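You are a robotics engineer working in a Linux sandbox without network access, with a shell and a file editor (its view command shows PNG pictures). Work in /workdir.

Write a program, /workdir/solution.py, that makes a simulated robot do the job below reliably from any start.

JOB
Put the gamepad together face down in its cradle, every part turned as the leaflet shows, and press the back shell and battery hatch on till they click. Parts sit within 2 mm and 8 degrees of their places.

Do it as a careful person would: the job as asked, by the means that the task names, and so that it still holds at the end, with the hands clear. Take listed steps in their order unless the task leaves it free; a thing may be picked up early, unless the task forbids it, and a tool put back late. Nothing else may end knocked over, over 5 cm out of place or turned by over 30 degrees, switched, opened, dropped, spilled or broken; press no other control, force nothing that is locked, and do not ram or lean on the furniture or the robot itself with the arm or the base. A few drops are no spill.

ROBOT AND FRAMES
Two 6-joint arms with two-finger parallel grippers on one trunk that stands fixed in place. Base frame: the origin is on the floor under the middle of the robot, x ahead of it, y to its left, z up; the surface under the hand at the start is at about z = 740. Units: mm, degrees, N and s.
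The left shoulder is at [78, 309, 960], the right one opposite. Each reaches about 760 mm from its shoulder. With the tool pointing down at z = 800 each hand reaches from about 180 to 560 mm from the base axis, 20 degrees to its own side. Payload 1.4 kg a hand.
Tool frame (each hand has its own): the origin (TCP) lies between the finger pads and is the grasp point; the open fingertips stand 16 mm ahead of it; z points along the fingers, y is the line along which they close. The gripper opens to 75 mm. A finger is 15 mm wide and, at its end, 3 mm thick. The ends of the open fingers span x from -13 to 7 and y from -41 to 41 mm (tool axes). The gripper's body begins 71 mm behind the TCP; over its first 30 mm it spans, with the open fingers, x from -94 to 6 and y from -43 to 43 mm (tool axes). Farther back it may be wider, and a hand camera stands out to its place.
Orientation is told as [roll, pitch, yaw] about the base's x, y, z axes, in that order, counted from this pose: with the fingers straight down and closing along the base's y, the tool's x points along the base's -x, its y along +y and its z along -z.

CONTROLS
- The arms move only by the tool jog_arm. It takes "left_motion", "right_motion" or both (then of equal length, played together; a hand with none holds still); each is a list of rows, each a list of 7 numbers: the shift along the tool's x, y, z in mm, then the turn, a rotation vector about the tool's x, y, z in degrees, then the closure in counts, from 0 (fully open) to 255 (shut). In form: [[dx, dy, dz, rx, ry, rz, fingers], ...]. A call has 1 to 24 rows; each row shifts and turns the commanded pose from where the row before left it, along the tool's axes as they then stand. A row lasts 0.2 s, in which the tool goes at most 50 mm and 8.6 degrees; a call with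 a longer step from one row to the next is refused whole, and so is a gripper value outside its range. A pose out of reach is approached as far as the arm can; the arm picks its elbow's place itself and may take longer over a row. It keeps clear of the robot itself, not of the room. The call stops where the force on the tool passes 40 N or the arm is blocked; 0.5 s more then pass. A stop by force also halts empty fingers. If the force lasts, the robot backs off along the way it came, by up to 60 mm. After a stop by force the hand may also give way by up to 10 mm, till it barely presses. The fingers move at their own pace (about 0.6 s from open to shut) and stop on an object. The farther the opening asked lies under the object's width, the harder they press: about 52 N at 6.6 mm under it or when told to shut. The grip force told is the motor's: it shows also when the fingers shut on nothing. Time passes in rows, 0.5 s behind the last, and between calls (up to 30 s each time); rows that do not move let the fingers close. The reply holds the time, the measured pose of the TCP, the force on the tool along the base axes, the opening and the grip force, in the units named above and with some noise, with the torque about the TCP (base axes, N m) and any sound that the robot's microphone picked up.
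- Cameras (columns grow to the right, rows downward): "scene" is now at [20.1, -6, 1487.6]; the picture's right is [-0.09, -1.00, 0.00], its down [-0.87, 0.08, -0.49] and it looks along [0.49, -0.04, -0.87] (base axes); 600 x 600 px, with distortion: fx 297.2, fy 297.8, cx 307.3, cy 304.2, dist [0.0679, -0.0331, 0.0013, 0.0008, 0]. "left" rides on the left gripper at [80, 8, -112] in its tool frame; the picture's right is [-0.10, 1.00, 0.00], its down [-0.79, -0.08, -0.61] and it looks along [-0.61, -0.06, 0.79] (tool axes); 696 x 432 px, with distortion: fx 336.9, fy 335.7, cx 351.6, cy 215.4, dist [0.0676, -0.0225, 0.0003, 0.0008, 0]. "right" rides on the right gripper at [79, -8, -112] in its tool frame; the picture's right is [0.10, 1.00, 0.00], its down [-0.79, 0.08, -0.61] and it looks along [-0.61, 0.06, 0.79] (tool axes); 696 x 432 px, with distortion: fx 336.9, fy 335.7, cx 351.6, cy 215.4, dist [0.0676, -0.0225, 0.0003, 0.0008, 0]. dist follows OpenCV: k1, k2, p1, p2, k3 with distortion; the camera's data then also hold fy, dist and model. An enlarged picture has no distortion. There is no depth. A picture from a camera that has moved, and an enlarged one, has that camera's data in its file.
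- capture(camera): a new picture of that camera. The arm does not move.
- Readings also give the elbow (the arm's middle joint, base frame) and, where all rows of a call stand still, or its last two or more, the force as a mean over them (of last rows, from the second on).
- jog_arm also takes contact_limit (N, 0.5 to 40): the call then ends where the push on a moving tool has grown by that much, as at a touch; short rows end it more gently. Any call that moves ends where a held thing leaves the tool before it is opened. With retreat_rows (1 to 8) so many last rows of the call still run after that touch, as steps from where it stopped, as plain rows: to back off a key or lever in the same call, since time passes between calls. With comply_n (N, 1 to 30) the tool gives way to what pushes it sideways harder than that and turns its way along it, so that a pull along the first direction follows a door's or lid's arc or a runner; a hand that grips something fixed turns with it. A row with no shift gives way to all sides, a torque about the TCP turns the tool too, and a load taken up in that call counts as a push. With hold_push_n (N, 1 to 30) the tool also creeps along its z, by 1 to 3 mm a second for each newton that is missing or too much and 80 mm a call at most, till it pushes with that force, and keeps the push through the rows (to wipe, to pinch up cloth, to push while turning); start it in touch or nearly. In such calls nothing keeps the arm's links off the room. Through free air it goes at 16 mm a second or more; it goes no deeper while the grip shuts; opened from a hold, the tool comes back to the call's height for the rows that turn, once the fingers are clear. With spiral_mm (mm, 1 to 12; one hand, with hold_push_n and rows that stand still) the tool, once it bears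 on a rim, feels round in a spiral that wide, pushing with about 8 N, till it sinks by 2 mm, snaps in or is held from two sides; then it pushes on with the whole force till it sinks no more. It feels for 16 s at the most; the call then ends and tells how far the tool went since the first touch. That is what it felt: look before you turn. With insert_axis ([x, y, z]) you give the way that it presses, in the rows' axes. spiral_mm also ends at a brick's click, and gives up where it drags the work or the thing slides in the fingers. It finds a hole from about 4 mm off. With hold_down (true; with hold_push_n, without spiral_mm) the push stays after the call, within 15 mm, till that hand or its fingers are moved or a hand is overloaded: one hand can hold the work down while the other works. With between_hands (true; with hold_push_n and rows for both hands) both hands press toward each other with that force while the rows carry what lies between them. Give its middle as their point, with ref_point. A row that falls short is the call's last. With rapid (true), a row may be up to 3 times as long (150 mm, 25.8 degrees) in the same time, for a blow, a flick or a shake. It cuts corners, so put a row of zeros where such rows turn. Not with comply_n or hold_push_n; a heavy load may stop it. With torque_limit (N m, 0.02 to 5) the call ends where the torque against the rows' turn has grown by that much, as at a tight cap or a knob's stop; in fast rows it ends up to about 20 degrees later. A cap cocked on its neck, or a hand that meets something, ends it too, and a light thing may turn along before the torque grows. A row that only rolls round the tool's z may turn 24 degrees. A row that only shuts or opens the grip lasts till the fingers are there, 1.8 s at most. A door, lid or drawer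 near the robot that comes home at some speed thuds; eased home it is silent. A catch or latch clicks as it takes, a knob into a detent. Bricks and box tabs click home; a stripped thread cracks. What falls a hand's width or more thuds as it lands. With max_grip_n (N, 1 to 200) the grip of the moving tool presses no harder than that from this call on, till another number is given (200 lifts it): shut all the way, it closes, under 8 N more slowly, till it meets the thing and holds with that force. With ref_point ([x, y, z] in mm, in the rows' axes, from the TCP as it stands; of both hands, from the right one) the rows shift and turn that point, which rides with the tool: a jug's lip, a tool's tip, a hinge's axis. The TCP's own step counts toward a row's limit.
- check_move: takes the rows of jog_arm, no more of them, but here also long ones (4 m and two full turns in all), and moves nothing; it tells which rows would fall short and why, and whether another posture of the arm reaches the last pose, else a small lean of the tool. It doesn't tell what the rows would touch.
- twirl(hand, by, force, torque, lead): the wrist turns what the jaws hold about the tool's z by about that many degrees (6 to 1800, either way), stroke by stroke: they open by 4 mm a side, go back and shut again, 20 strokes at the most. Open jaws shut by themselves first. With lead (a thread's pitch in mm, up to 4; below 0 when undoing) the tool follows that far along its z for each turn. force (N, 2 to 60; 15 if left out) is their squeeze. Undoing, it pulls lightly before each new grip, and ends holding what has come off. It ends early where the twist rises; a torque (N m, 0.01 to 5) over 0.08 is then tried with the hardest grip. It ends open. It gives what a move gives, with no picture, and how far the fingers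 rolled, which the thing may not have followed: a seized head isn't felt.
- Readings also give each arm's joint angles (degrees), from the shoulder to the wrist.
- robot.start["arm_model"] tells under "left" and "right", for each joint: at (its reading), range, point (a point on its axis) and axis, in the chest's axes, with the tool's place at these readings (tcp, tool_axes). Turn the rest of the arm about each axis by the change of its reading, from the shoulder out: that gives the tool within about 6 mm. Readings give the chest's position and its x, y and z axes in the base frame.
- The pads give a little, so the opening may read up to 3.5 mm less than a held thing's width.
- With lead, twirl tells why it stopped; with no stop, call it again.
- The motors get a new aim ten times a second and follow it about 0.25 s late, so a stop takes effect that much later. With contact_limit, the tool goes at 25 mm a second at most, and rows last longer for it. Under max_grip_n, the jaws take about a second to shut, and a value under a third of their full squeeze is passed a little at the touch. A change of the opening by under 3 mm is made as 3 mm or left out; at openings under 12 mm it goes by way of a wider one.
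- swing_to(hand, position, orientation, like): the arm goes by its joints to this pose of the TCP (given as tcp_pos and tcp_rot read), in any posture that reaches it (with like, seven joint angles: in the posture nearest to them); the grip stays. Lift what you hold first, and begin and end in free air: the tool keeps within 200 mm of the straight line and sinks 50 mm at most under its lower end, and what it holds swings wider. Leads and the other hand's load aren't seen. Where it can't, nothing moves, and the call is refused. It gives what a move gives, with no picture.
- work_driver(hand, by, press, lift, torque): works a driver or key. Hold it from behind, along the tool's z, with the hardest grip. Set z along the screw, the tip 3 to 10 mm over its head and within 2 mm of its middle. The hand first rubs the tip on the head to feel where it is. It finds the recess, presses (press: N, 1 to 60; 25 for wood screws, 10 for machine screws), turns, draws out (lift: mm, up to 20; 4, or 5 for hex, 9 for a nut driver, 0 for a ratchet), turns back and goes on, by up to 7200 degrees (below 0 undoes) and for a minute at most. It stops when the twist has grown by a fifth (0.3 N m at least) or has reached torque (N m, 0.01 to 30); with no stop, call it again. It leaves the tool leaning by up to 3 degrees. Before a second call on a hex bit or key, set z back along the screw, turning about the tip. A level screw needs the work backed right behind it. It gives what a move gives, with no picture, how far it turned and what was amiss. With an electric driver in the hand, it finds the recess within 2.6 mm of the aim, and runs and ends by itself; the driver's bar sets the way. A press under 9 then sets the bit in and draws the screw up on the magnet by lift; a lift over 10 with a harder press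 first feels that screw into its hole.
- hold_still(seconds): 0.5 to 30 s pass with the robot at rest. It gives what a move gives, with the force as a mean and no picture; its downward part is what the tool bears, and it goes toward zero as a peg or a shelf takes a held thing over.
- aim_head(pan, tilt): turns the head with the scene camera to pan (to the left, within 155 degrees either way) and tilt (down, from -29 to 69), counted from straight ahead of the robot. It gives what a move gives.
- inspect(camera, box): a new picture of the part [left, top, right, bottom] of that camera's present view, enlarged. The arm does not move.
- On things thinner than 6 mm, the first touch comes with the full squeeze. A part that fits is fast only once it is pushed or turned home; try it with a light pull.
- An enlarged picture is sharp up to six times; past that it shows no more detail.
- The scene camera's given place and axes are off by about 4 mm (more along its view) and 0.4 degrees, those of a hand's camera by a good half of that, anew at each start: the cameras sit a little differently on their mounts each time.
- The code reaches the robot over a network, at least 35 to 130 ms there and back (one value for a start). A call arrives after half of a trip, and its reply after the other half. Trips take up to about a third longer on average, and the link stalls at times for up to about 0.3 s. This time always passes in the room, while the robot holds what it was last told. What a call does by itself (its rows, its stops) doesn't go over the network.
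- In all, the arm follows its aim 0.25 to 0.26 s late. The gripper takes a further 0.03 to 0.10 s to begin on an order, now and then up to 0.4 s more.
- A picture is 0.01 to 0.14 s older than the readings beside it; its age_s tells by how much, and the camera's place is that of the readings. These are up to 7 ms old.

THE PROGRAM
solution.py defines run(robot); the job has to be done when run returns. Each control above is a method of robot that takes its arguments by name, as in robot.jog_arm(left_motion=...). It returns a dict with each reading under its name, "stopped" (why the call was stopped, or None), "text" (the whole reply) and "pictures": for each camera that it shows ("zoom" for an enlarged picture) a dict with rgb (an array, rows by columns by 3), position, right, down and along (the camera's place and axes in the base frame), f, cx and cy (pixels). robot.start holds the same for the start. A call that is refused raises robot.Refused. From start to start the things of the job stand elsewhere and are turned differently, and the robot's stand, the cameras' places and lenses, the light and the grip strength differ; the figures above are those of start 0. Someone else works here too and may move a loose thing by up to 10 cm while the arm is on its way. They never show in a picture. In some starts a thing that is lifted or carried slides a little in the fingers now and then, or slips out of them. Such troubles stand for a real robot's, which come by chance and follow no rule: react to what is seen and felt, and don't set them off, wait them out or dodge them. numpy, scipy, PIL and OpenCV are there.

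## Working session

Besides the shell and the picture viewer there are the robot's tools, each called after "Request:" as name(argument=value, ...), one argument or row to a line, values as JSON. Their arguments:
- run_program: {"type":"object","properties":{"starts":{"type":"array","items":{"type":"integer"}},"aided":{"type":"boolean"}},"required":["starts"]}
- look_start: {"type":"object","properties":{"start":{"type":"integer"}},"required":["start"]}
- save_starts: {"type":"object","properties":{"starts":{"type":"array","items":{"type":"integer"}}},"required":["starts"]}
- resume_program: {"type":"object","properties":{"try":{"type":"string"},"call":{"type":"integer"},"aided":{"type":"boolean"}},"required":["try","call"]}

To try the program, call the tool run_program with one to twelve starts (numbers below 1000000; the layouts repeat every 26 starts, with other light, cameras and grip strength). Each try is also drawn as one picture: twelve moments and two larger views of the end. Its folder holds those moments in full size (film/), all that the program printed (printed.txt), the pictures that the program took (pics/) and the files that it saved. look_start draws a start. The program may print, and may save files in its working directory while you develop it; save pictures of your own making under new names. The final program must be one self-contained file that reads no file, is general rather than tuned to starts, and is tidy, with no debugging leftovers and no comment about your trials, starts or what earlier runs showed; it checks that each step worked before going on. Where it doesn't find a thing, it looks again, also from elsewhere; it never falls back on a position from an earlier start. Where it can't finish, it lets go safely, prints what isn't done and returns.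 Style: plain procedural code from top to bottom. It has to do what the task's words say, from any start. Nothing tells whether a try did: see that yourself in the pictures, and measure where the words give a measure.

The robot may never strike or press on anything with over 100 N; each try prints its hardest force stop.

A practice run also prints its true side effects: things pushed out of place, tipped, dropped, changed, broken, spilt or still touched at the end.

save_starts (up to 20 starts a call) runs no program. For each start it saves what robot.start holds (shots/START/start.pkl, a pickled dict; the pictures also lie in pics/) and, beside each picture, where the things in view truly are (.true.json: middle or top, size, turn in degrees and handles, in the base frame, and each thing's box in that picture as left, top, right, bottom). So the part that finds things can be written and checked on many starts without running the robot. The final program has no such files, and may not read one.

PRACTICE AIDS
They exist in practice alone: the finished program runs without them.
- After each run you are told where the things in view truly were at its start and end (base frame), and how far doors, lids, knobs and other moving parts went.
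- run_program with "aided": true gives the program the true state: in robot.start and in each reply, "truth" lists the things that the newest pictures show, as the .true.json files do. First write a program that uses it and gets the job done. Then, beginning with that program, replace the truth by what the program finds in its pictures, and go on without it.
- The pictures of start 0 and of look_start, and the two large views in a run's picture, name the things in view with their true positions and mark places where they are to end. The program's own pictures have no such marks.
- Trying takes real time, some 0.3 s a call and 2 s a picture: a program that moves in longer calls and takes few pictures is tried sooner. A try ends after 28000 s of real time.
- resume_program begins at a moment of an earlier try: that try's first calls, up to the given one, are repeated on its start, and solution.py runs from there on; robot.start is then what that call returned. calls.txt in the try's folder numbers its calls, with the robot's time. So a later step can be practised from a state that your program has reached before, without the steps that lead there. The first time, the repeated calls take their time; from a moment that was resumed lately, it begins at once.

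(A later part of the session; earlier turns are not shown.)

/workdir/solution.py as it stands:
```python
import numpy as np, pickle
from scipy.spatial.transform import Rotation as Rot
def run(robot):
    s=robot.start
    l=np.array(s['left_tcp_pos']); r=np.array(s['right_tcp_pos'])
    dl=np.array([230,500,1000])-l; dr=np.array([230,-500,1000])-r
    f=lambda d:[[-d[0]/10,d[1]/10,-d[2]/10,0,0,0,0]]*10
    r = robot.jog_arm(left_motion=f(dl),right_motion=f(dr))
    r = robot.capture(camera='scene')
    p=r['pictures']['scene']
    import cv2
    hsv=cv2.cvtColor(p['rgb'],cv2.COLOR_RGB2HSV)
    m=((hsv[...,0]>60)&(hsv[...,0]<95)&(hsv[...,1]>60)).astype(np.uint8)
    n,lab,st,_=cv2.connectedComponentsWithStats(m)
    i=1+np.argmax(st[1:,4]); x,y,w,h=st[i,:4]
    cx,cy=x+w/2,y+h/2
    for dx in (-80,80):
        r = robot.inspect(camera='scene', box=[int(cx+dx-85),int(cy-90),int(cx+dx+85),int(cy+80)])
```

Request:
run_program(
  starts=[1,2,3,4,5,6,7,8,9,10,11,12],
)

```text
start 1: the program ran to its end; ended at 3 s after 4 calls; force stops 0; side effects: none; picture: runs/004_start1/film.png
truly, at the start (base frame, mm): pad button middle [586.0, 118.0, 747.0], turned 38.0 degrees; pad button middle [246.0, 115.0, 747.0], turned -178.0 degrees; pad button middle [399.0, 84.0, 757.0], turned -153.0 degrees; home button middle [354.0, 84.0, 757.0], turned 43.0 degrees; pad button middle [429.0, 12.0, 757.0], turned -105.0 degrees; menu button middle [246.0, 181.0, 747.0], turned 64.0 degrees; large contact pad middle [450.0, 195.0, 759.0], turned -82.0 degrees; shoulder button middle [383.0, 243.0, 756.0], turned 55.0 degrees; rumble motor middle [582.0, -113.0, 748.0], turned -54.0 degrees; menu button middle [414.0, 251.0, 757.0], turned -81.0 degrees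; large contact pad middle [450.0, 125.0, 759.0], turned -102.0 degrees; shoulder button middle [484.0, 248.0, 756.0], turned 164.0 degrees; rumble motor middle [302.0, -333.0, 758.0], turned 5.0 degrees; direction pad middle [437.0, 49.0, 757.0], turned 88.0 degrees; small contact pad middle [515.0, 165.0, 759.0], turned -98.0 degrees; gamepad circuit board middle [500.0, -65.0, 760.0], turned -86.0 degrees
truly, at the end (base frame, mm): pad button middle [586.0, 118.0, 747.0], turned 38.0 degrees; pad button middle [246.0, 115.0, 747.0], turned -178.0 degrees; pad button middle [399.0, 84.0, 757.0], turned -153.0 degrees; home button middle [354.0, 84.0, 757.0], turned 43.0 degrees; pad button middle [429.0, 12.0, 757.0], turned -105.0 degrees; menu button middle [246.0, 181.0, 747.0], turned 64.0 degrees; large contact pad middle [450.0, 195.0, 759.0], turned -82.0 degrees; shoulder button middle [383.0, 243.0, 756.0], turned 55.0 degrees; rumble motor middle [582.0, -113.0, 748.0], turned -54.0 degrees; menu button middle [414.0, 251.0, 757.0], turned -81.0 degrees; large contact pad middle [450.0, 125.0, 759.0], turned -102.0 degrees; shoulder button middle [484.0, 248.0, 756.0], turned 164.0 degrees; rumble motor middle [302.0, -333.0, 758.0], turned 5.0 degrees; direction pad middle [437.0, 49.0, 757.0], turned 88.0 degrees; small contact pad middle [515.0, 165.0, 759.0], turned -98.0 degrees; gamepad circuit board middle [500.0, -65.0, 760.0], turned -86.0 degrees

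start 2: the program ran to its end; ended at 3 s after 4 calls; force stops 0; side effects: none; picture: runs/004_start2/film.png
truly, at the start (base frame, mm): pad button middle [243.0, 246.0, 747.0], turned 119.0 degrees; pad button middle [282.0, 138.0, 757.0], turned 91.0 degrees; pad button middle [406.0, 256.0, 757.0], turned -1.0 degrees; home button middle [464.0, 154.0, 757.0], turned 130.0 degrees; pad button middle [430.0, 122.0, 757.0], turned 1.0 degrees; menu button middle [312.0, 352.0, 757.0], turned 51.0 degrees; large contact pad middle [450.0, 295.0, 759.0], turned -82.0 degrees; shoulder button middle [442.0, 26.0, 756.0], turned 80.0 degrees; rumble motor middle [273.0, -152.0, 758.0], turned 5.0 degrees; menu button middle [457.0, 351.0, 757.0], turned -67.0 degrees; large contact pad middle [450.0, 225.0, 759.0], turned -102.0 degrees; shoulder button middle [495.0, 204.0, 756.0], turned 83.0 degrees; rumble motor middle [472.0, -148.0, 758.0], turned 105.0 degrees; direction pad middle [395.0, 338.0, 757.0], turned 22.0 degrees; small contact pad middle [515.0, 265.0, 759.0], turned -98.0 degrees; gamepad circuit board middle [500.0, 35.0, 760.0], turned -86.0 degrees
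truly, at the end (base frame, mm): pad button middle [243.0, 246.0, 747.0], turned 119.0 degrees; pad button middle [282.0, 138.0, 757.0], turned 91.0 degrees; pad button middle [406.0, 256.0, 757.0], turned -1.0 degrees; home button middle [464.0, 154.0, 757.0], turned 130.0 degrees; pad button middle [430.0, 122.0, 757.0], turned 1.0 degrees; menu button middle [312.0, 352.0, 757.0], turned 51.0 degrees; large contact pad middle [450.0, 295.0, 759.0], turned -82.0 degrees; shoulder button middle [442.0, 26.0, 756.0], turned 80.0 degrees; rumble motor middle [273.0, -152.0, 758.0], turned 5.0 degrees; menu button middle [457.0, 351.0, 757.0], turned -67.0 degrees; large contact pad middle [450.0, 225.0, 759.0], turned -102.0 degrees; shoulder button middle [495.0, 204.0, 756.0], turned 83.0 degrees; rumble motor middle [472.0, -148.0, 758.0], turned 105.0 degrees; direction pad middle [395.0, 338.0, 757.0], turned 22.0 degrees; small contact pad middle [515.0, 265.0, 759.0], turned -98.0 degrees; gamepad circuit board middle [500.0, 35.0, 760.0], turned -86.0 degrees

start 3: the program ran to its end; ended at 3 s after 4 calls; force stops 0; side effects: none; picture: runs/004_start3/film.png
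truly, at the start (base frame, mm): pad button middle [361.0, 226.0, 757.0], turned 25.0 degrees; pad button middle [361.0, -4.0, 757.0], turned 169.0 degrees; pad button middle [604.0, 254.0, 757.0], turned -22.0 degrees; home button middle [492.0, 248.0, 757.0], turned -164.0 degrees; pad button middle [457.0, 247.0, 757.0], turned -177.0 degrees; menu button middle [417.0, 246.0, 757.0], turned 93.0 degrees; large contact pad middle [550.0, 195.0, 759.0], turned -82.0 degrees; shoulder button middle [603.0, 95.0, 756.0], turned 111.0 degrees; rumble motor middle [428.0, -333.0, 758.0], turned 30.0 degrees; menu button middle [445.0, 210.0, 759.0], turned -90.0 degrees; large contact pad middle [550.0, 125.0, 759.0], turned -102.0 degrees; shoulder button middle [585.0, 34.0, 756.0], turned -125.0 degrees; rumble motor middle [378.0, -237.0, 758.0], turned 4.0 degrees; direction pad middle [539.0, 266.0, 757.0], turned 4.0 degrees; small contact pad middle [615.0, 165.0, 759.0], turned -98.0 degrees; gamepad circuit board middle [600.0, -65.0, 760.0], turned -86.0 degrees
truly, at the end (base frame, mm): pad button middle [361.0, 226.0, 757.0], turned 25.0 degrees; pad button middle [361.0, -4.0, 757.0], turned 169.0 degrees; pad button middle [604.0, 254.0, 757.0], turned -22.0 degrees; home button middle [492.0, 248.0, 757.0], turned -164.0 degrees; pad button middle [457.0, 247.0, 757.0], turned -177.0 degrees; menu button middle [417.0, 246.0, 757.0], turned 93.0 degrees; large contact pad middle [550.0, 195.0, 759.0], turned -82.0 degrees; shoulder button middle [603.0, 95.0, 756.0], turned 111.0 degrees; rumble motor middle [428.0, -333.0, 758.0], turned 30.0 degrees; menu button middle [445.0, 210.0, 759.0], turned -90.0 degrees; large contact pad middle [550.0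, 125.0, 759.0], turned -102.0 degrees; shoulder button middle [585.0, 34.0, 756.0], turned -125.0 degrees; rumble motor middle [378.0, -237.0, 758.0], turned 4.0 degrees; direction pad middle [539.0, 266.0, 757.0], turned 4.0 degrees; small contact pad middle [615.0, 165.0, 759.0], turned -98.0 degrees; gamepad circuit board middle [600.0, -65.0, 760.0], turned -86.0 degrees

start 4: the program ran to its end; ended at 3 s after 4 calls; force stops 0; side effects: none; picture: runs/004_start4/film.png
truly, at the start (base frame, mm): pad button middle [344.0, -67.0, 747.0], turned -74.0 degrees; pad button middle [343.0, 166.0, 747.0], turned 120.0 degrees; pad button middle [537.0, -51.0, 757.0], turned -70.0 degrees; home button middle [618.0, -28.0, 757.0], turned 178.0 degrees; pad button middle [536.0, -15.0, 757.0], turned 106.0 degrees; menu button middle [411.0, 195.0, 757.0], turned 127.0 degrees; large contact pad middle [550.0, 145.0, 759.0], turned -82.0 degrees; shoulder button middle [531.0, 214.0, 756.0], turned -76.0 degrees; rumble motor middle [384.0, -262.0, 758.0], turned 16.0 degrees; menu button middle [623.0, 174.0, 757.0], turned -25.0 degrees; large contact pad middle [550.0, 75.0, 759.0], turned -102.0 degrees; shoulder button middle [620.0, 62.0, 756.0], turned -157.0 degrees; rumble motor middle [489.0, -301.0, 758.0], turned -165.0 degrees; direction pad middle [577.0, 211.0, 757.0], turned 64.0 degrees; small contact pad middle [615.0, 115.0, 759.0], turned -98.0 degrees; gamepad circuit board middle [600.0, -115.0, 760.0], turned -86.0 degrees
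truly, at the end (base frame, mm): pad button middle [344.0, -67.0, 747.0], turned -74.0 degrees; pad button middle [343.0, 166.0, 747.0], turned 120.0 degrees; pad button middle [537.0, -51.0, 757.0], turned -70.0 degrees; home button middle [618.0, -28.0, 757.0], turned 178.0 degrees; pad button middle [536.0, -15.0, 757.0], turned 106.0 degrees; menu button middle [411.0, 195.0, 757.0], turned 127.0 degrees; large contact pad middle [550.0, 145.0, 759.0], turned -82.0 degrees; shoulder button middle [531.0, 214.0, 756.0], turned -76.0 degrees; rumble motor middle [384.0, -262.0, 758.0], turned 16.0 degrees; menu button middle [623.0, 174.0, 757.0], turned -25.0 degrees; large contact pad middle [550.0, 75.0, 759.0], turned -102.0 degrees; shoulder button middle [620.0, 62.0, 756.0], turned -157.0 degrees; rumble motor middle [489.0, -301.0, 758.0], turned -165.0 degrees; direction pad middle [577.0, 211.0, 757.0], turned 64.0 degrees; small contact pad middle [615.0, 115.0, 759.0], turned -98.0 degrees; gamepad circuit board middle [600.0, -115.0, 760.0], turned -86.0 degrees

start 5: the program ran to its end; ended at 3 s after 4 calls; force stops 0; side effects: none; picture: runs/004_start5/film.png
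truly, at the start (base frame, mm): pad button middle [256.0, 361.0, 757.0], turned -3.0 degrees; pad button middle [264.0, 223.0, 757.0], turned 66.0 degrees; pad button middle [542.0, 198.0, 757.0], turned -178.0 degrees; home button middle [329.0, 338.0, 756.0], turned 20.0 degrees; pad button middle [517.0, 310.0, 757.0], turned 154.0 degrees; menu button middle [307.0, 364.0, 757.0], turned -154.0 degrees; large contact pad middle [450.0, 295.0, 759.0], turned -82.0 degrees; shoulder button middle [472.0, 132.0, 756.0], turned -12.0 degrees; rumble motor middle [571.0, -129.0, 749.0], turned 59.0 degrees; menu button middle [343.0, 275.0, 757.0], turned -115.0 degrees; large contact pad middle [450.0, 225.0, 759.0], turned -102.0 degrees; shoulder button middle [509.0, 187.0, 756.0], turned 10.0 degrees; rumble motor middle [390.0, -244.0, 758.0], turned -125.0 degrees; direction pad middle [393.0, 305.0, 757.0], turned -75.0 degrees; small contact pad middle [515.0, 265.0, 759.0], turned -98.0 degrees; gamepad circuit board middle [500.0, 35.0, 760.0], turned -86.0 degrees
truly, at the end (base frame, mm): pad button middle [256.0, 361.0, 757.0], turned -3.0 degrees; pad button middle [264.0, 223.0, 757.0], turned 66.0 degrees; pad button middle [542.0, 198.0, 757.0], turned -178.0 degrees; home button middle [329.0, 338.0, 756.0], turned 20.0 degrees; menu button middle [307.0, 364.0, 757.0], turned -154.0 degrees; large contact pad middle [450.0, 295.0, 759.0], turned -82.0 degrees; shoulder button middle [472.0, 132.0, 756.0], turned -12.0 degrees; rumble motor middle [571.0, -129.0, 749.0], turned 59.0 degrees; menu button middle [343.0, 275.0, 757.0], turned -115.0 degrees; large contact pad middle [450.0, 225.0, 759.0], turned -102.0 degrees; shoulder button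 middle [509.0, 187.0, 756.0], turned 10.0 degrees; rumble motor middle [390.0, -244.0, 758.0], turned -125.0 degrees; direction pad middle [393.0, 305.0, 757.0], turned -75.0 degrees; small contact pad middle [515.0, 265.0, 759.0], turned -98.0 degrees; gamepad circuit board middle [500.0, 35.0, 760.0], turned -86.0 degrees; penlight cell middle [439.0, -32.0, 757.0], turned -114.0 degrees

start 6: the program ran to its end; ended at 3 s after 4 calls; force stops 0; side effects: none; picture: runs/004_start6/film.png
truly, at the start (base frame, mm): pad button middle [328.0, 103.0, 757.0], turned 37.0 degrees; pad button middle [314.0, 317.0, 757.0], turned -128.0 degrees; pad button middle [491.0, 34.0, 757.0], turned -12.0 degrees; home button middle [395.0, 230.0, 757.0], turned -112.0 degrees; pad button middle [480.0, 85.0, 757.0], turned 85.0 degrees; menu button middle [316.0, 249.0, 757.0], turned 58.0 degrees; large contact pad middle [500.0, 245.0, 759.0], turned -82.0 degrees; shoulder button middle [520.0, 95.0, 756.0], turned -68.0 degrees; rumble motor middle [321.0, -100.0, 758.0], turned -171.0 degrees; menu button middle [549.0, 147.0, 757.0], turned 60.0 degrees; large contact pad middle [500.0, 175.0, 759.0], turned -102.0 degrees; shoulder button middle [417.0, 130.0, 756.0], turned 84.0 degrees; rumble motor middle [337.0, -157.0, 758.0], turned -132.0 degrees; direction pad middle [568.0, 306.0, 757.0], turned 63.0 degrees; small contact pad middle [565.0, 215.0, 759.0], turned -98.0 degrees; gamepad circuit board middle [550.0, -15.0, 760.0], turned -86.0 degrees
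truly, at the end (base frame, mm): pad button middle [328.0, 103.0, 757.0], turned 37.0 degrees; pad button middle [314.0, 317.0, 757.0], turned -128.0 degrees; pad button middle [491.0, 34.0, 757.0], turned -12.0 degrees; home button middle [395.0, 230.0, 757.0], turned -112.0 degrees; pad button middle [480.0, 85.0, 757.0], turned 85.0 degrees; menu button middle [316.0, 249.0, 757.0], turned 58.0 degrees; large contact pad middle [500.0, 245.0, 759.0], turned -82.0 degrees; shoulder button middle [520.0, 95.0, 756.0], turned -68.0 degrees; rumble motor middle [321.0, -100.0, 758.0], turned -171.0 degrees; menu button middle [549.0, 147.0, 757.0], turned 60.0 degrees; large contact pad middle [500.0, 175.0, 759.0], turned -102.0 degrees; shoulder button middle [417.0, 130.0, 756.0], turned 84.0 degrees; rumble motor middle [337.0, -157.0, 758.0], turned -132.0 degrees; direction pad middle [568.0, 306.0, 757.0], turned 63.0 degrees; small contact pad middle [565.0, 215.0, 759.0], turned -98.0 degrees; gamepad circuit board middle [550.0, -15.0, 760.0], turned -86.0 degrees

start 7: the program ran to its end; ended at 3 s after 4 calls; force stops 0; side effects: none; picture: runs/004_start7/film.png
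truly, at the start (base frame, mm): pad button middle [298.0, 218.0, 746.0], turned 73.0 degrees; pad button middle [416.0, 261.0, 757.0], turned -6.0 degrees; home button middle [561.0, 266.0, 757.0], turned -144.0 degrees; pad button middle [540.0, -48.0, 757.0], turned 139.0 degrees; menu button middle [706.0, 215.0, 747.0], turned 20.0 degrees; large contact pad middle [550.0, 195.0, 759.0], turned -82.0 degrees; shoulder button middle [614.0, 220.0, 756.0], turned 116.0 degrees; rumble motor middle [464.0, -354.0, 758.0], turned -160.0 degrees; menu button middle [448.0, 176.0, 757.0], turned 164.0 degrees; large contact pad middle [550.0, 125.0, 759.0], turned -102.0 degrees; shoulder button middle [567.0, 74.0, 756.0], turned -76.0 degrees; rumble motor middle [513.0, -356.0, 758.0], turned -142.0 degrees; direction pad middle [488.0, 239.0, 757.0], turned -153.0 degrees; small contact pad middle [615.0, 165.0, 759.0], turned -98.0 degrees; gamepad circuit board middle [600.0, -65.0, 760.0], turned -86.0 degrees; penlight cell middle [450.0, -180.0, 758.0], turned -90.0 degrees
truly, at the end (base frame, mm): pad button middle [298.0, 218.0, 746.0], turned 73.0 degrees; pad button middle [416.0, 261.0, 757.0], turned -6.0 degrees; pad button middle [644.0, 111.0, 757.0], turned -28.0 degrees; home button middle [561.0, 266.0, 757.0], turned -144.0 degrees; pad button middle [540.0, -48.0, 757.0], turned 139.0 degrees; menu button middle [706.0, 215.0, 747.0], turned 20.0 degrees; large contact pad middle [550.0, 195.0, 759.0], turned -82.0 degrees; shoulder button middle [614.0, 220.0, 756.0], turned 116.0 degrees; rumble motor middle [464.0, -354.0, 758.0], turned -160.0 degrees; menu button middle [448.0, 176.0, 757.0], turned 164.0 degrees; large contact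 pad middle [550.0, 125.0, 759.0], turned -102.0 degrees; shoulder button middle [567.0, 74.0, 756.0], turned -76.0 degrees; rumble motor middle [513.0, -356.0, 758.0], turned -142.0 degrees; direction pad middle [488.0, 239.0, 757.0], turned -153.0 degrees; small contact pad middle [615.0, 165.0, 759.0], turned -98.0 degrees; gamepad circuit board middle [600.0, -65.0, 760.0], turned -86.0 degrees

start 8: the program ran to its end; ended at 3 s after 4 calls; force stops 0; side effects: none; picture: runs/004_start8/film.png
truly, at the start (base frame, mm): pad button middle [248.0, 182.0, 747.0], turned -6.0 degrees; pad button middle [412.0, 415.0, 757.0], turned 150.0 degrees; home button middle [463.0, 193.0, 757.0], turned 148.0 degrees; pad button middle [425.0, 193.0, 757.0], turned 114.0 degrees; menu button middle [298.0, 397.0, 757.0], turned 157.0 degrees; large contact pad middle [450.0, 345.0, 759.0], turned -82.0 degrees; shoulder button middle [400.0, 232.0, 756.0], turned -133.0 degrees; rumble motor middle [564.0, -9.0, 754.0], turned -117.0 degrees; menu button middle [538.0, 394.0, 757.0], turned 83.0 degrees; large contact pad middle [450.0, 275.0, 759.0], turned -102.0 degrees; shoulder button middle [433.0, 59.0, 756.0], turned 114.0 degrees; rumble motor middle [379.0, -153.0, 758.0], turned -148.0 degrees; direction pad middle [379.0, 339.0, 757.0], turned 151.0 degrees; small contact pad middle [515.0, 315.0, 759.0], turned -98.0 degrees; gamepad circuit board middle [500.0, 85.0, 760.0], turned -86.0 degrees; penlight cell middle [481.0, -47.0, 757.0], turned 65.0 degrees
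truly, at the end (base frame, mm): pad button middle [248.0, 182.0, 747.0], turned -6.0 degrees; pad button middle [588.0, 246.0, 747.0], turned 140.0 degrees; pad button middle [412.0, 415.0, 757.0], turned 150.0 degrees; home button middle [463.0, 193.0, 757.0], turned 148.0 degrees; pad button middle [425.0, 193.0, 757.0], turned 114.0 degrees; menu button middle [298.0, 397.0, 757.0], turned 157.0 degrees; large contact pad middle [450.0, 345.0, 759.0], turned -82.0 degrees; shoulder button middle [400.0, 232.0, 756.0], turned -133.0 degrees; rumble motor middle [564.0, -9.0, 754.0], turned -117.0 degrees; menu button middle [538.0, 394.0, 757.0], turned 83.0 degrees; large contact pad middle [450.0, 275.0, 759.0], turned -102.0 degrees; shoulder button middle [433.0, 59.0, 756.0], turned 114.0 degrees; rumble motor middle [379.0, -153.0, 758.0], turned -148.0 degrees; direction pad middle [379.0, 339.0, 757.0], turned 151.0 degrees; small contact pad middle [515.0, 315.0, 759.0], turned -98.0 degrees; gamepad circuit board middle [500.0, 85.0, 760.0], turned -86.0 degrees

start 9: the program ran to its end; ended at 3 s after 4 calls; force stops 0; side effects: none; picture: runs/004_start9/film.png
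truly, at the start (base frame, mm): pad button middle [424.0, 325.0, 757.0], turned -29.0 degrees; pad button middle [363.0, 270.0, 757.0], turned 114.0 degrees; pad button middle [460.0, 403.0, 757.0], turned 75.0 degrees; home button middle [615.0, 201.0, 757.0], turned 117.0 degrees; pad button middle [542.0, 96.0, 757.0], turned -178.0 degrees; menu button middle [651.0, 355.0, 757.0], turned -4.0 degrees; large contact pad middle [550.0, 345.0, 759.0], turned -82.0 degrees; shoulder button middle [538.0, 20.0, 756.0], turned -108.0 degrees; rumble motor middle [674.0, -56.0, 752.0], turned -74.0 degrees; menu button middle [498.0, 249.0, 757.0], turned 4.0 degrees; large contact pad middle [550.0, 277.0, 759.0], turned -102.0 degrees; shoulder button middle [560.0, -82.0, 756.0], turned -76.0 degrees; rumble motor middle [400.0, -204.0, 758.0], turned 62.0 degrees; direction pad middle [628.0, 401.0, 757.0], turned 7.0 degrees; small contact pad middle [615.0, 315.0, 759.0], turned -98.0 degrees; gamepad circuit board middle [600.0, 85.0, 760.0], turned -86.0 degrees
truly, at the end (base frame, mm): pad button middle [424.0, 325.0, 757.0], turned -29.0 degrees; pad button middle [363.0, 270.0, 757.0], turned 114.0 degrees; pad button middle [460.0, 403.0, 757.0], turned 75.0 degrees; home button middle [615.0, 201.0, 757.0], turned 117.0 degrees; pad button middle [542.0, 96.0, 757.0], turned -178.0 degrees; menu button middle [651.0, 355.0, 757.0], turned -4.0 degrees; large contact pad middle [550.0, 345.0, 759.0], turned -82.0 degrees; shoulder button middle [538.0, 20.0, 756.0], turned -108.0 degrees; rumble motor middle [674.0, -56.0, 752.0], turned -74.0 degrees; menu button middle [498.0, 249.0, 757.0], turned 4.0 degrees; large contact pad middle [550.0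, 277.0, 759.0], turned -102.0 degrees; shoulder button middle [560.0, -82.0, 756.0], turned -76.0 degrees; rumble motor middle [400.0, -204.0, 758.0], turned 62.0 degrees; direction pad middle [628.0, 401.0, 757.0], turned 7.0 degrees; small contact pad middle [615.0, 315.0, 759.0], turned -98.0 degrees; gamepad circuit board middle [600.0, 85.0, 760.0], turned -86.0 degrees

start 10: the program ran to its end; ended at 3 s after 4 calls; force stops 0; side effects: none; picture: runs/004_start10/film.png
truly, at the start (base frame, mm): pad button middle [398.0, 141.0, 747.0], turned 70.0 degrees; pad button middle [499.0, 240.0, 757.0], turned 114.0 degrees; home button middle [504.0, 311.0, 757.0], turned 61.0 degrees; pad button middle [673.0, 292.0, 757.0], turned 177.0 degrees; menu button middle [450.0, 260.0, 759.0], turned -90.0 degrees; large contact pad middle [600.0, 245.0, 759.0], turned -82.0 degrees; shoulder button middle [561.0, 291.0, 756.0], turned 172.0 degrees; rumble motor middle [422.0, -224.0, 758.0], turned -41.0 degrees; menu button middle [576.0, 42.0, 757.0], turned 20.0 degrees; large contact pad middle [600.0, 175.0, 759.0], turned -102.0 degrees; shoulder button middle [518.0, 136.0, 756.0], turned 178.0 degrees; rumble motor middle [561.0, -198.0, 758.0], turned 18.0 degrees; direction pad middle [608.0, 85.0, 757.0], turned -113.0 degrees; small contact pad middle [665.0, 215.0, 759.0], turned -98.0 degrees; gamepad circuit board middle [650.0, -15.0, 760.0], turned -86.0 degrees; penlight cell middle [500.0, -130.0, 758.0], turned -90.0 degrees
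truly, at the end (base frame, mm): pad button middle [398.0, 141.0, 747.0], turned 70.0 degrees; home button middle [504.0, 311.0, 757.0], turned 61.0 degrees; pad button middle [673.0, 292.0, 757.0], turned 177.0 degrees; menu button middle [450.0, 260.0, 759.0], turned -90.0 degrees; large contact pad middle [600.0, 245.0, 759.0], turned -82.0 degrees; shoulder button middle [561.0, 291.0, 756.0], turned 172.0 degrees; rumble motor middle [422.0, -224.0, 758.0], turned -41.0 degrees; menu button middle [576.0, 42.0, 757.0], turned 20.0 degrees; large contact pad middle [600.0, 175.0, 759.0], turned -102.0 degrees; shoulder button middle [518.0, 136.0, 756.0], turned 178.0 degrees; rumble motor middle [561.0, -198.0, 758.0], turned 18.0 degrees; direction pad middle [608.0, 85.0, 757.0], turned -113.0 degrees; small contact pad middle [665.0, 215.0, 759.0], turned -98.0 degrees; gamepad circuit board middle [650.0, -15.0, 760.0], turned -86.0 degrees; penlight cell middle [500.0, -130.0, 758.0], turned -90.0 degrees; penlight cell middle [542.0, -130.0, 758.0], turned 90.0 degrees

start 11: the program ran to its end; ended at 3 s after 4 calls; force stops 0; side effects: none; picture: runs/004_start11/film.png
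truly, at the start (base frame, mm): pad button middle [342.0, -18.0, 747.0], turned 156.0 degrees; pad button middle [387.0, 235.0, 757.0], turned 134.0 degrees; pad button middle [435.0, 150.0, 758.0], turned -90.0 degrees; home button middle [503.0, 256.0, 757.0], turned 18.0 degrees; pad button middle [518.0, 75.0, 757.0], turned -155.0 degrees; menu button middle [343.0, 237.0, 747.0], turned -35.0 degrees; large contact pad middle [550.0, 195.0, 759.0], turned -82.0 degrees; shoulder button middle [574.0, 255.0, 756.0], turned -92.0 degrees; rumble motor middle [397.0, -257.0, 758.0], turned 149.0 degrees; menu button middle [634.0, 221.0, 757.0], turned 29.0 degrees; large contact pad middle [550.0, 125.0, 759.0], turned -102.0 degrees; shoulder button middle [594.0, 50.0, 756.0], turned -18.0 degrees; rumble motor middle [480.0, -253.0, 758.0], turned 60.0 degrees; direction pad middle [441.0, 263.0, 757.0], turned -2.0 degrees; small contact pad middle [615.0, 165.0, 759.0], turned -98.0 degrees; gamepad circuit board middle [600.0, -65.0, 760.0], turned -86.0 degrees
truly, at the end (base frame, mm): pad button middle [342.0, -18.0, 747.0], turned 156.0 degrees; pad button middle [387.0, 235.0, 757.0], turned 134.0 degrees; pad button middle [435.0, 150.0, 758.0], turned -90.0 degrees; pad button middle [518.0, 75.0, 757.0], turned -155.0 degrees; menu button middle [343.0, 237.0, 747.0], turned -35.0 degrees; large contact pad middle [550.0, 195.0, 759.0], turned -82.0 degrees; shoulder button middle [574.0, 255.0, 756.0], turned -92.0 degrees; rumble motor middle [397.0, -257.0, 758.0], turned 149.0 degrees; large contact pad middle [550.0, 125.0, 759.0], turned -102.0 degrees; shoulder button middle [594.0, 50.0, 756.0], turned -18.0 degrees; rumble motor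 middle [480.0, -253.0, 758.0], turned 60.0 degrees; direction pad middle [441.0, 263.0, 757.0], turned -2.0 degrees; small contact pad middle [615.0, 165.0, 759.0], turned -98.0 degrees; gamepad circuit board middle [600.0, -65.0, 760.0], turned -86.0 degrees; penlight cell middle [450.0, -180.0, 758.0], turned -90.0 degrees; penlight cell middle [492.0, -180.0, 758.0], turned 90.0 degrees

start 12: the program ran to its end; ended at 3 s after 4 calls; force stops 0; side effects: none; picture: runs/004_start12/film.png
truly, at the start (base frame, mm): pad button middle [322.0, 111.0, 757.0], turned -159.0 degrees; pad button middle [336.0, 292.0, 757.0], turned -156.0 degrees; pad button middle [590.0, 323.0, 757.0], turned 118.0 degrees; home button middle [500.0, 362.0, 757.0], turned -59.0 degrees; pad button middle [441.0, 287.0, 757.0], turned -123.0 degrees; menu button middle [644.0, 127.0, 747.0], turned -108.0 degrees; large contact pad middle [500.0, 295.0, 759.0], turned -82.0 degrees; shoulder button middle [553.0, 328.0, 756.0], turned -36.0 degrees; rumble motor middle [323.0, -85.0, 758.0], turned -19.0 degrees; menu button middle [575.0, 364.0, 757.0], turned 169.0 degrees; large contact pad middle [500.0, 225.0, 759.0], turned -102.0 degrees; shoulder button middle [515.0, 166.0, 756.0], turned 140.0 degrees; rumble motor middle [398.0, -261.0, 758.0], turned 160.0 degrees; direction pad middle [588.0, 186.0, 757.0], turned -68.0 degrees; small contact pad middle [565.0, 265.0, 759.0], turned -98.0 degrees; gamepad circuit board middle [550.0, 35.0, 760.0], turned -86.0 degrees
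truly, at the end (base frame, mm): pad button middle [322.0, 111.0, 757.0], turned -159.0 degrees; pad button middle [336.0, 292.0, 757.0], turned -156.0 degrees; pad button middle [590.0, 323.0, 757.0], turned 118.0 degrees; home button middle [500.0, 362.0, 757.0], turned -59.0 degrees; menu button middle [644.0, 127.0, 747.0], turned -108.0 degrees; large contact pad middle [500.0, 295.0, 759.0], turned -82.0 degrees; shoulder button middle [553.0, 328.0, 756.0], turned -36.0 degrees; rumble motor middle [323.0, -85.0, 758.0], turned -19.0 degrees; menu button middle [575.0, 364.0, 757.0], turned 169.0 degrees; large contact pad middle [500.0, 225.0, 759.0], turned -102.0 degrees; shoulder button middle [515.0, 166.0, 756.0], turned 140.0 degrees; rumble motor middle [398.0, -261.0, 758.0], turned 160.0 degrees; direction pad middle [588.0, 186.0, 757.0], turned -68.0 degrees; small contact pad middle [565.0, 265.0, 759.0], turned -98.0 degrees; gamepad circuit board middle [550.0, 35.0, 760.0], turned -86.0 degrees; penlight cell middle [400.0, -80.0, 758.0], turned -90.0 degrees
```

```bash
cd /workdir && python3 - <<'EOF'
import cv2,numpy as np
for name,ss in (('a',(1,2,3)),('b',(5,7,8)),('c',(9,10,12))):
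    rows=[]
    for s in ss:
        a=cv2.imread(f'runs/004_start{s}/pics/003_zoom.png')[60:540];b=cv2.imread(f'runs/004_start{s}/pics/004_zoom.png')[60:540]
        im=np.hstack([a,b]); cv2.putText(im,str(s),(5,25),0,0.9,(0,255,255),2); rows.append(im)
    cv2.imwrite(f'pics/m{name}.png',np.vstack(rows))
EOF
```

```text
(no output)
```

View /workdir/pics/ma.png

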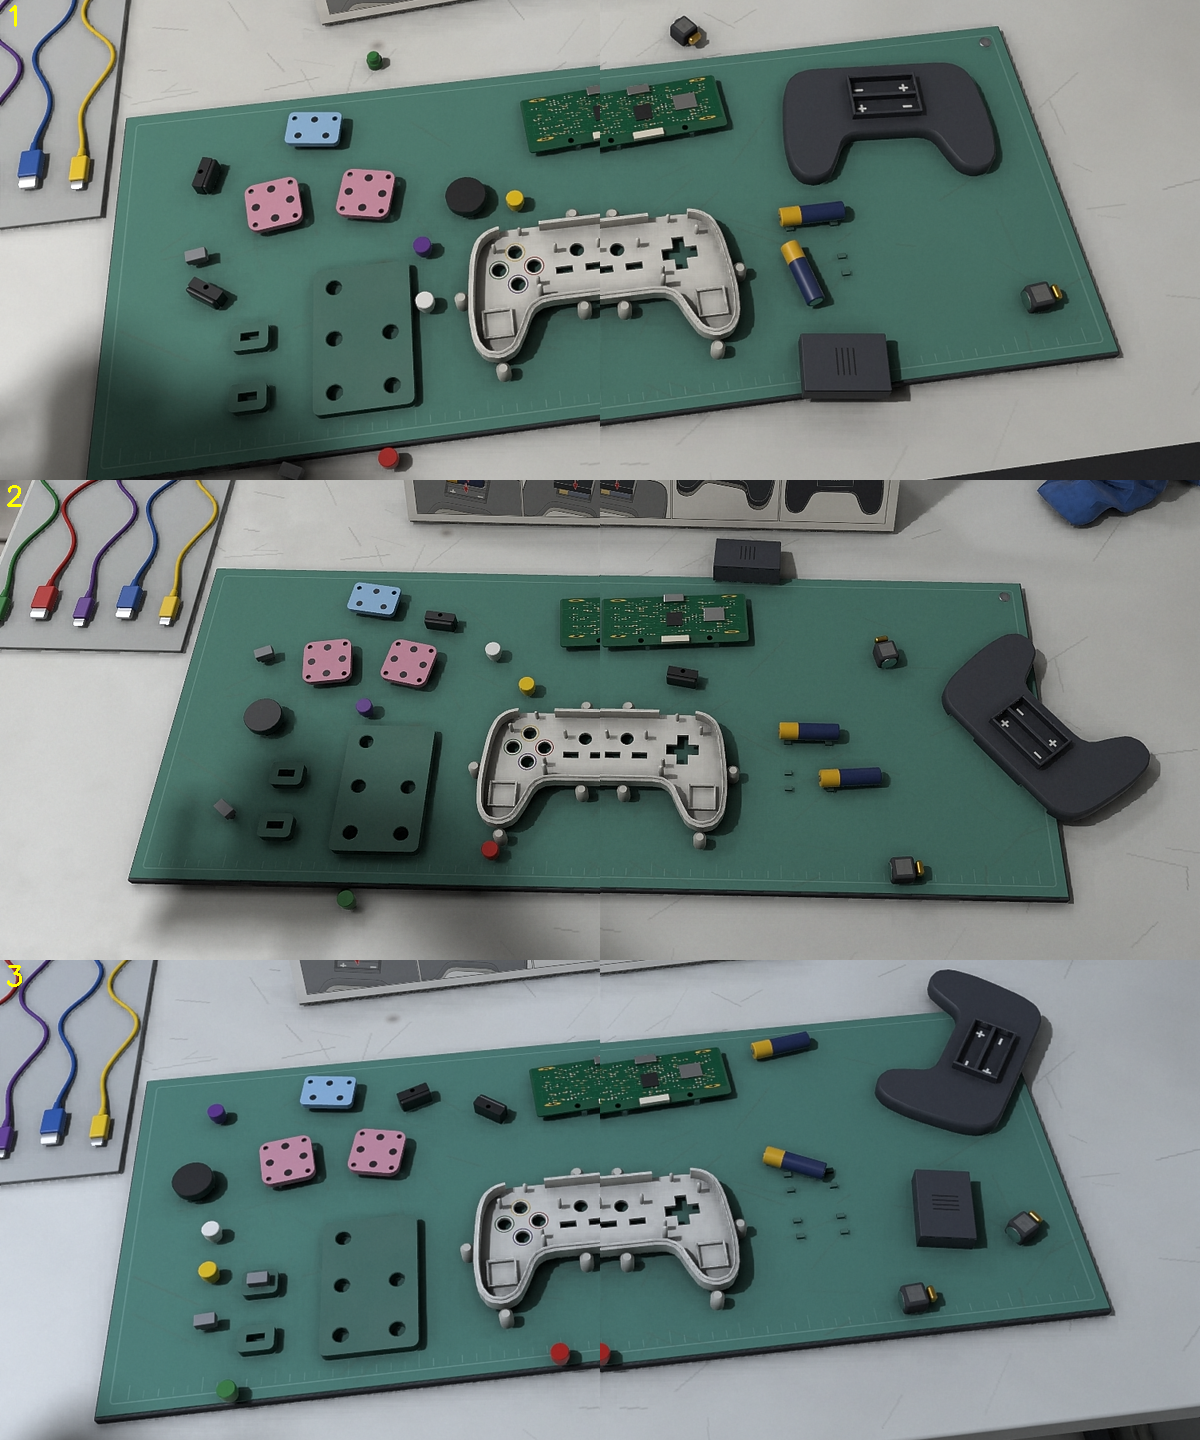

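View /workdir/pics/mb.png

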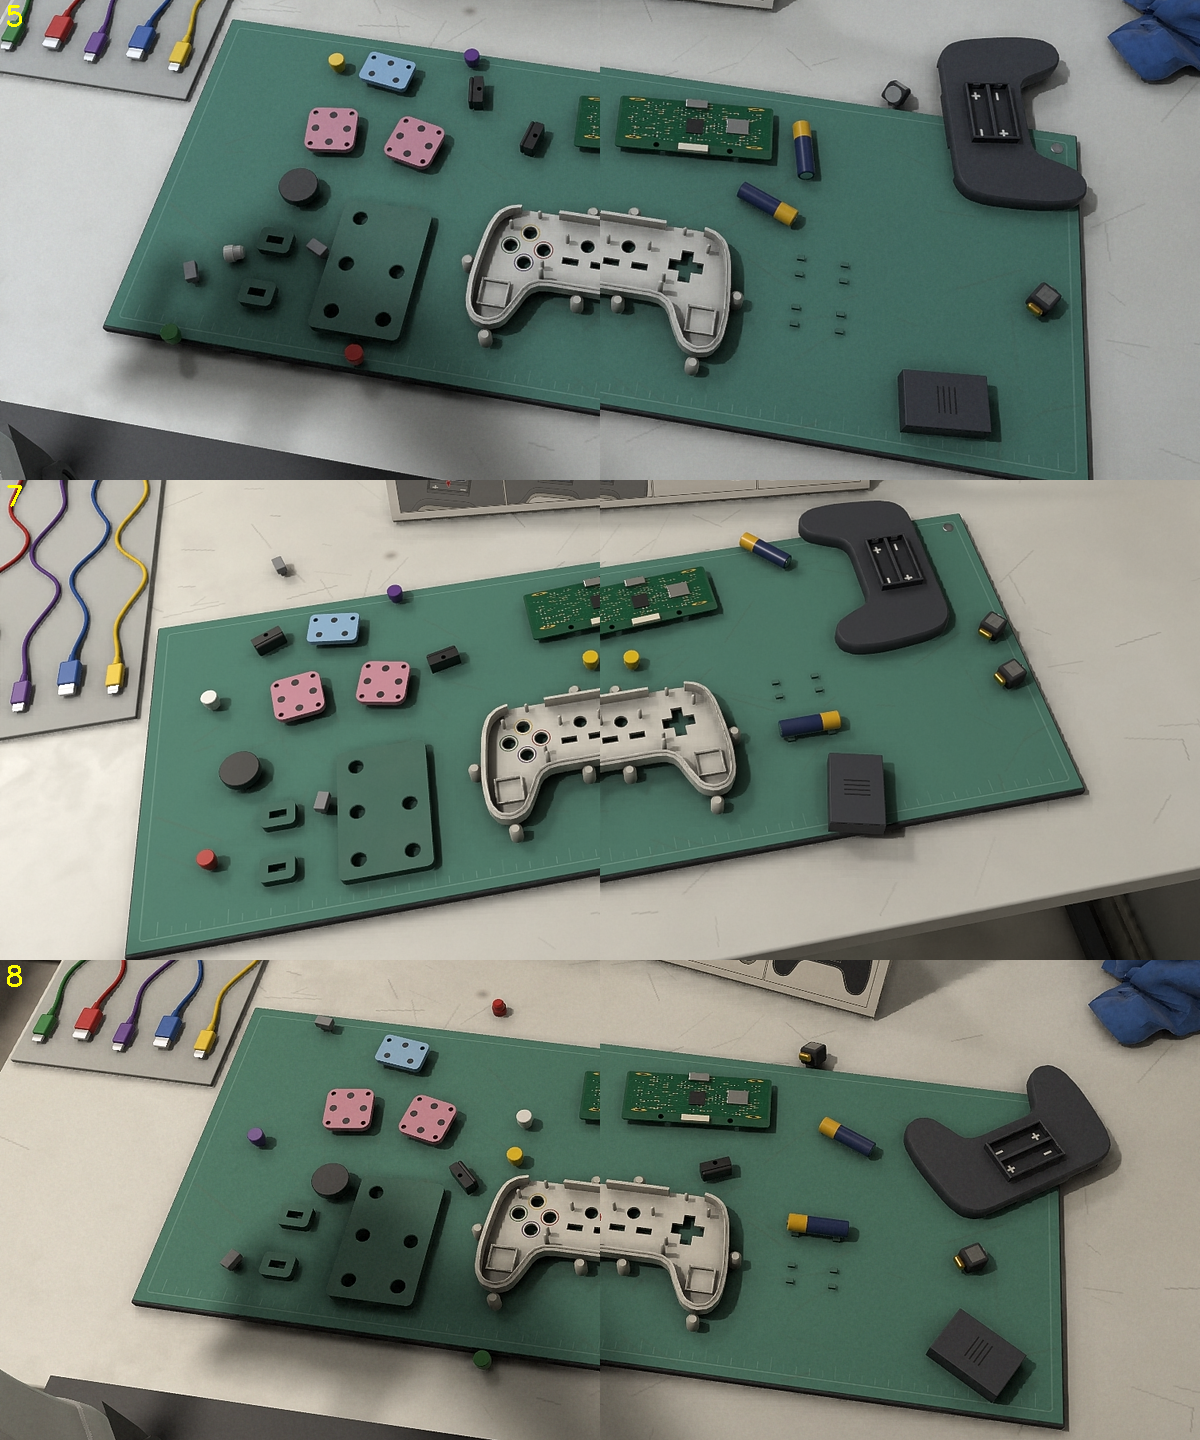

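View /workdir/pics/mc.png

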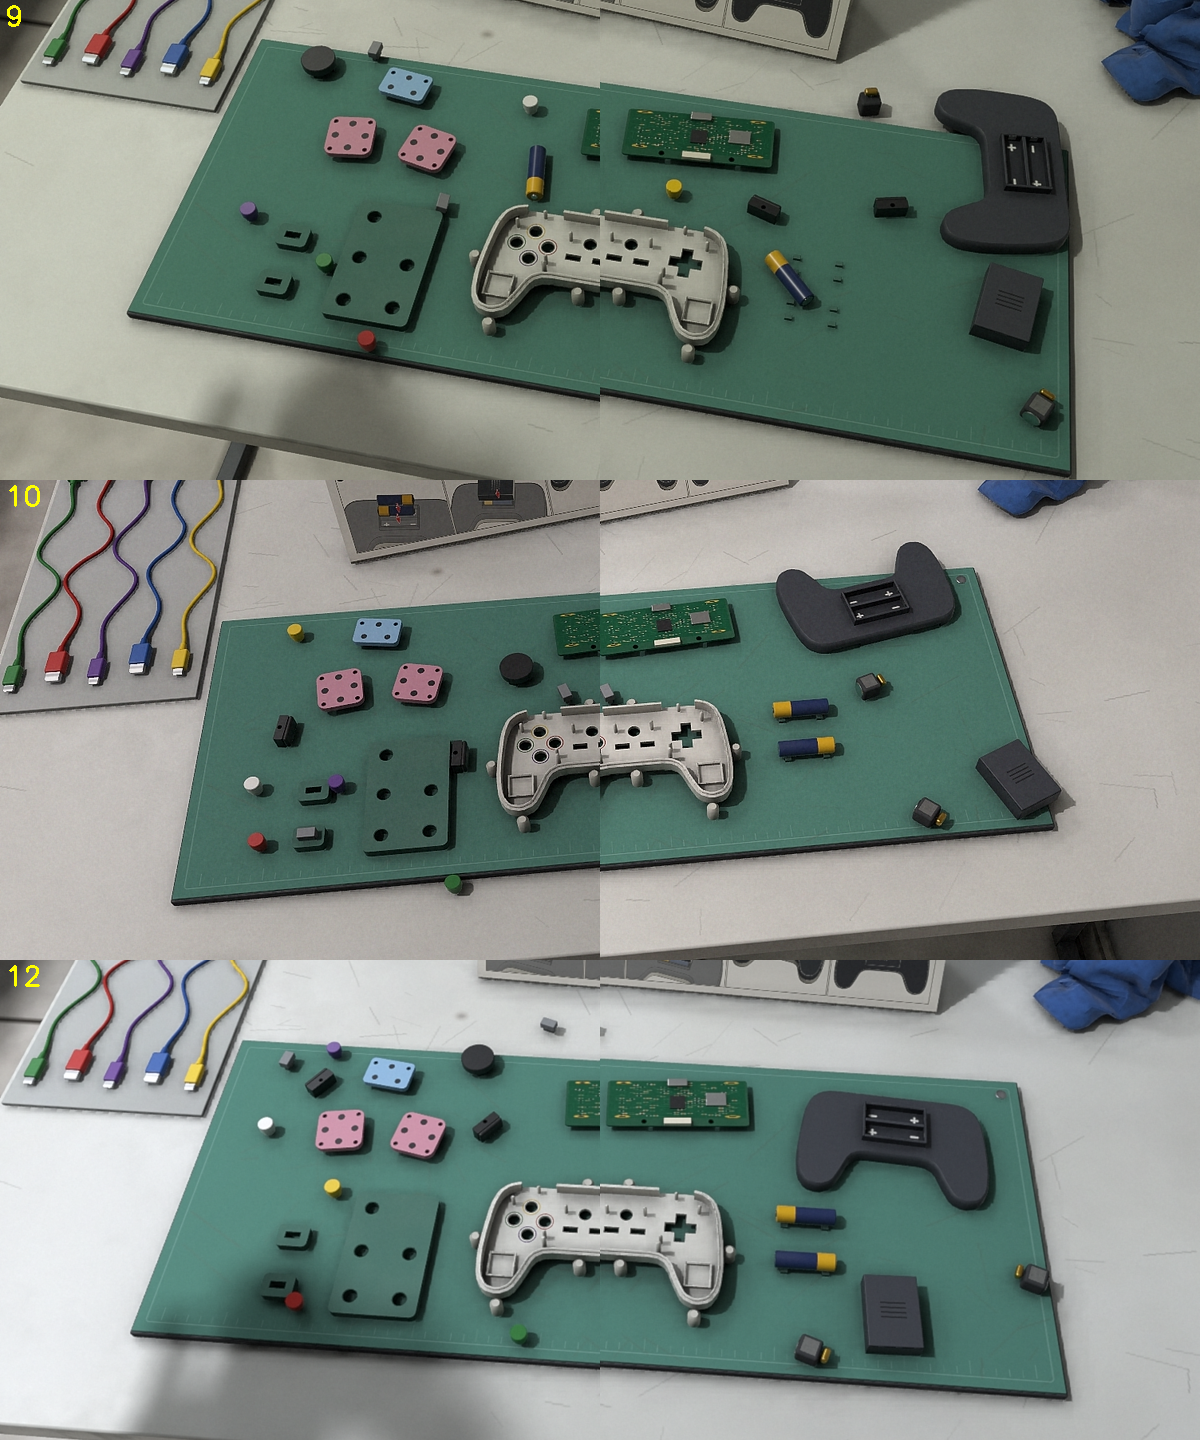

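```bash
mkdir -p /workdir/dev && cd /workdir && cat > dev/base0.py <<'EOF'
import numpy as np, pickle, time, os
from scipy.spatial.transform import Rotation as Rot
R0=np.diag([-1.,1,-1])
def pose_of(r,h):
    T=np.eye(4); T[:3,:3]=Rot.from_euler('xyz',r[h+'_tcp_rot'],degrees=True).as_matrix()@R0; T[:3,3]=r[h+'_tcp_pos']; return T
def mk(p,rpy=(0,0,0)):
    T=np.eye(4); T[:3,:3]=Rot.from_euler('xyz',rpy,degrees=True).as_matrix()@R0; T[:3,3]=p; return T
def rows_between(A,B,g,step=40,astep=8,n=None):
    rv=Rot.from_matrix(A[:3,:3].T@B[:3,:3]).as_rotvec(); d=B[:3,3]-A[:3,3]
    if n is None: n=int(max(1,np.ceil(np.linalg.norm(d)/step),np.ceil(np.degrees(np.linalg.norm(rv))/astep)))
    rows=[]
    for i in range(n):
        R=A[:3,:3]@Rot.from_rotvec(rv*i/n).as_matrix()
        rows.append([*map(float,R.T@d/n),*map(float,np.degrees(rv)/n),g])
    return rows
LOG=[]
CMD={}
def strip(r):
    return {k:v for k,v in r.items() if k!='pictures'}
def go(robot,h,T,g=0,tag='',extra=0,**kw):
    rows=rows_between(CMD[h],T,g,**{k:kw.pop(k) for k in ('step','astep','n') if k in kw})+[[0,0,0,0,0,0,g]]*extra
    for i in range(0,len(rows),24):
        r=robot.jog_arm(**{h+'_motion':rows[i:i+24]},**kw)
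    CMD[h]=T.copy()
    LOG.append(dict(h=h,cmd=T.copy(),r=strip(r),tag=tag,g=g))
    return r
EOF
cat dev/base0.py > solution.py; cat >> solution.py <<'EOF'
def run(robot):
    print(os.getcwd(), os.path.exists('/workdir/dev'), os.cpu_count())
    s=robot.start
    for h in ('left','right'): CMD[h]=pose_of(s,h)
    h='right'
    go(robot,h,CMD[h],tag='zero')
    go(robot,h,mk([450,-50,850]),tag='big')
    for i in range(3): go(robot,h,CMD[h],tag='zero',extra=3)
    r=robot.hold_still(seconds=5); LOG.append(dict(h=h,cmd=CMD[h].copy(),r=strip(r),tag='hold',g=0))
    for ax in range(3):
        for sg,n in ((1,12),(-1,24),(1,12)):
            for i in range(n):
                T=CMD[h].copy(); T[ax,3]+=sg*1.0
                go(robot,h,T,tag=f'ax{ax}')
    for ax in range(3):
        for sg,n in ((1,6),(-1,12),(1,6)):
            for i in range(n):
                T=CMD[h].copy(); v=np.zeros(3); v[ax]=sg*0.7; T[:3,:3]=Rot.from_rotvec(v,degrees=True).as_matrix()@T[:3,:3]
                go(robot,h,T,tag=f'rot{ax}')
    rng=np.random.default_rng(0)
    for i in range(60):
        go(robot,h,mk([rng.uniform(280,620),rng.uniform(-350,100),rng.uniform(820,950)],[rng.uniform(-15,15),rng.uniform(-15,15),rng.uniform(-60,60)]),tag='rand')
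    pickle.dump((strip(s),LOG),open('log.pkl','wb'))
EOF
```

```text
(no output)
```

Request:
run_program(
  starts=[0],
)

```text
start 0: the program ran to its end; ended at 308 s after 282 calls; force stops 3, the hardest at 40 N; side effects: none; picture: runs/005_start0/film.png
truly, at the start (base frame, mm): pad button middle [373.0, 71.0, 757.0], turned -142.0 degrees; pad button middle [369.0, 248.0, 757.0], turned 126.0 degrees; pad button middle [615.0, 226.0, 757.0], turned 110.0 degrees; home button middle [534.0, -22.0, 757.0], turned 8.0 degrees; pad button middle [505.0, 213.0, 757.0], turned -83.0 degrees; large contact pad middle [550.0, 195.0, 759.0], turned -82.0 degrees; shoulder button middle [637.0, 255.0, 756.0], turned -3.0 degrees; rumble motor middle [397.0, -165.0, 758.0], turned -80.0 degrees; menu button middle [434.0, 247.0, 757.0], turned 6.0 degrees; large contact pad middle [550.0, 125.0, 759.0], turned -102.0 degrees; shoulder button middle [603.0, 88.0, 756.0], turned 79.0 degrees; rumble motor middle [377.0, -230.0, 758.0], turned -138.0 degrees; direction pad middle [510.0, 254.0, 757.0], turned 42.0 degrees; small contact pad middle [615.0, 165.0, 759.0], turned -98.0 degrees; gamepad circuit board middle [600.0, -65.0, 760.0], turned -86.0 degrees; penlight cell middle [444.0, -201.0, 760.0], turned 96.0 degrees
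truly, at the end (base frame, mm): pad button middle [373.0, 71.0, 757.0], turned -142.0 degrees; pad button middle [369.0, 248.0, 757.0], turned 126.0 degrees; pad button middle [615.0, 226.0, 757.0], turned 110.0 degrees; home button middle [534.0, -22.0, 757.0], turned 8.0 degrees; pad button middle [505.0, 213.0, 757.0], turned -83.0 degrees; large contact pad middle [550.0, 195.0, 759.0], turned -82.0 degrees; shoulder button middle [637.0, 255.0, 756.0], turned -3.0 degrees; rumble motor middle [397.0, -165.0, 758.0], turned -80.0 degrees; menu button middle [434.0, 247.0, 757.0], turned 6.0 degrees; large contact pad middle [550.0, 125.0, 759.0], turned -102.0 degrees; shoulder button middle [603.0, 88.0, 756.0], turned 79.0 degrees; rumble motor middle [384.0, -234.0, 758.0], turned -159.0 degrees; direction pad middle [510.0, 254.0, 757.0], turned 42.0 degrees; small contact pad middle [615.0, 165.0, 759.0], turned -98.0 degrees; gamepad circuit board middle [600.0, -65.0, 760.0], turned -86.0 degrees; penlight cell middle [450.0, -199.0, 758.0], turned 91.0 degrees
/workdir/runs/005_start0 True 2
```

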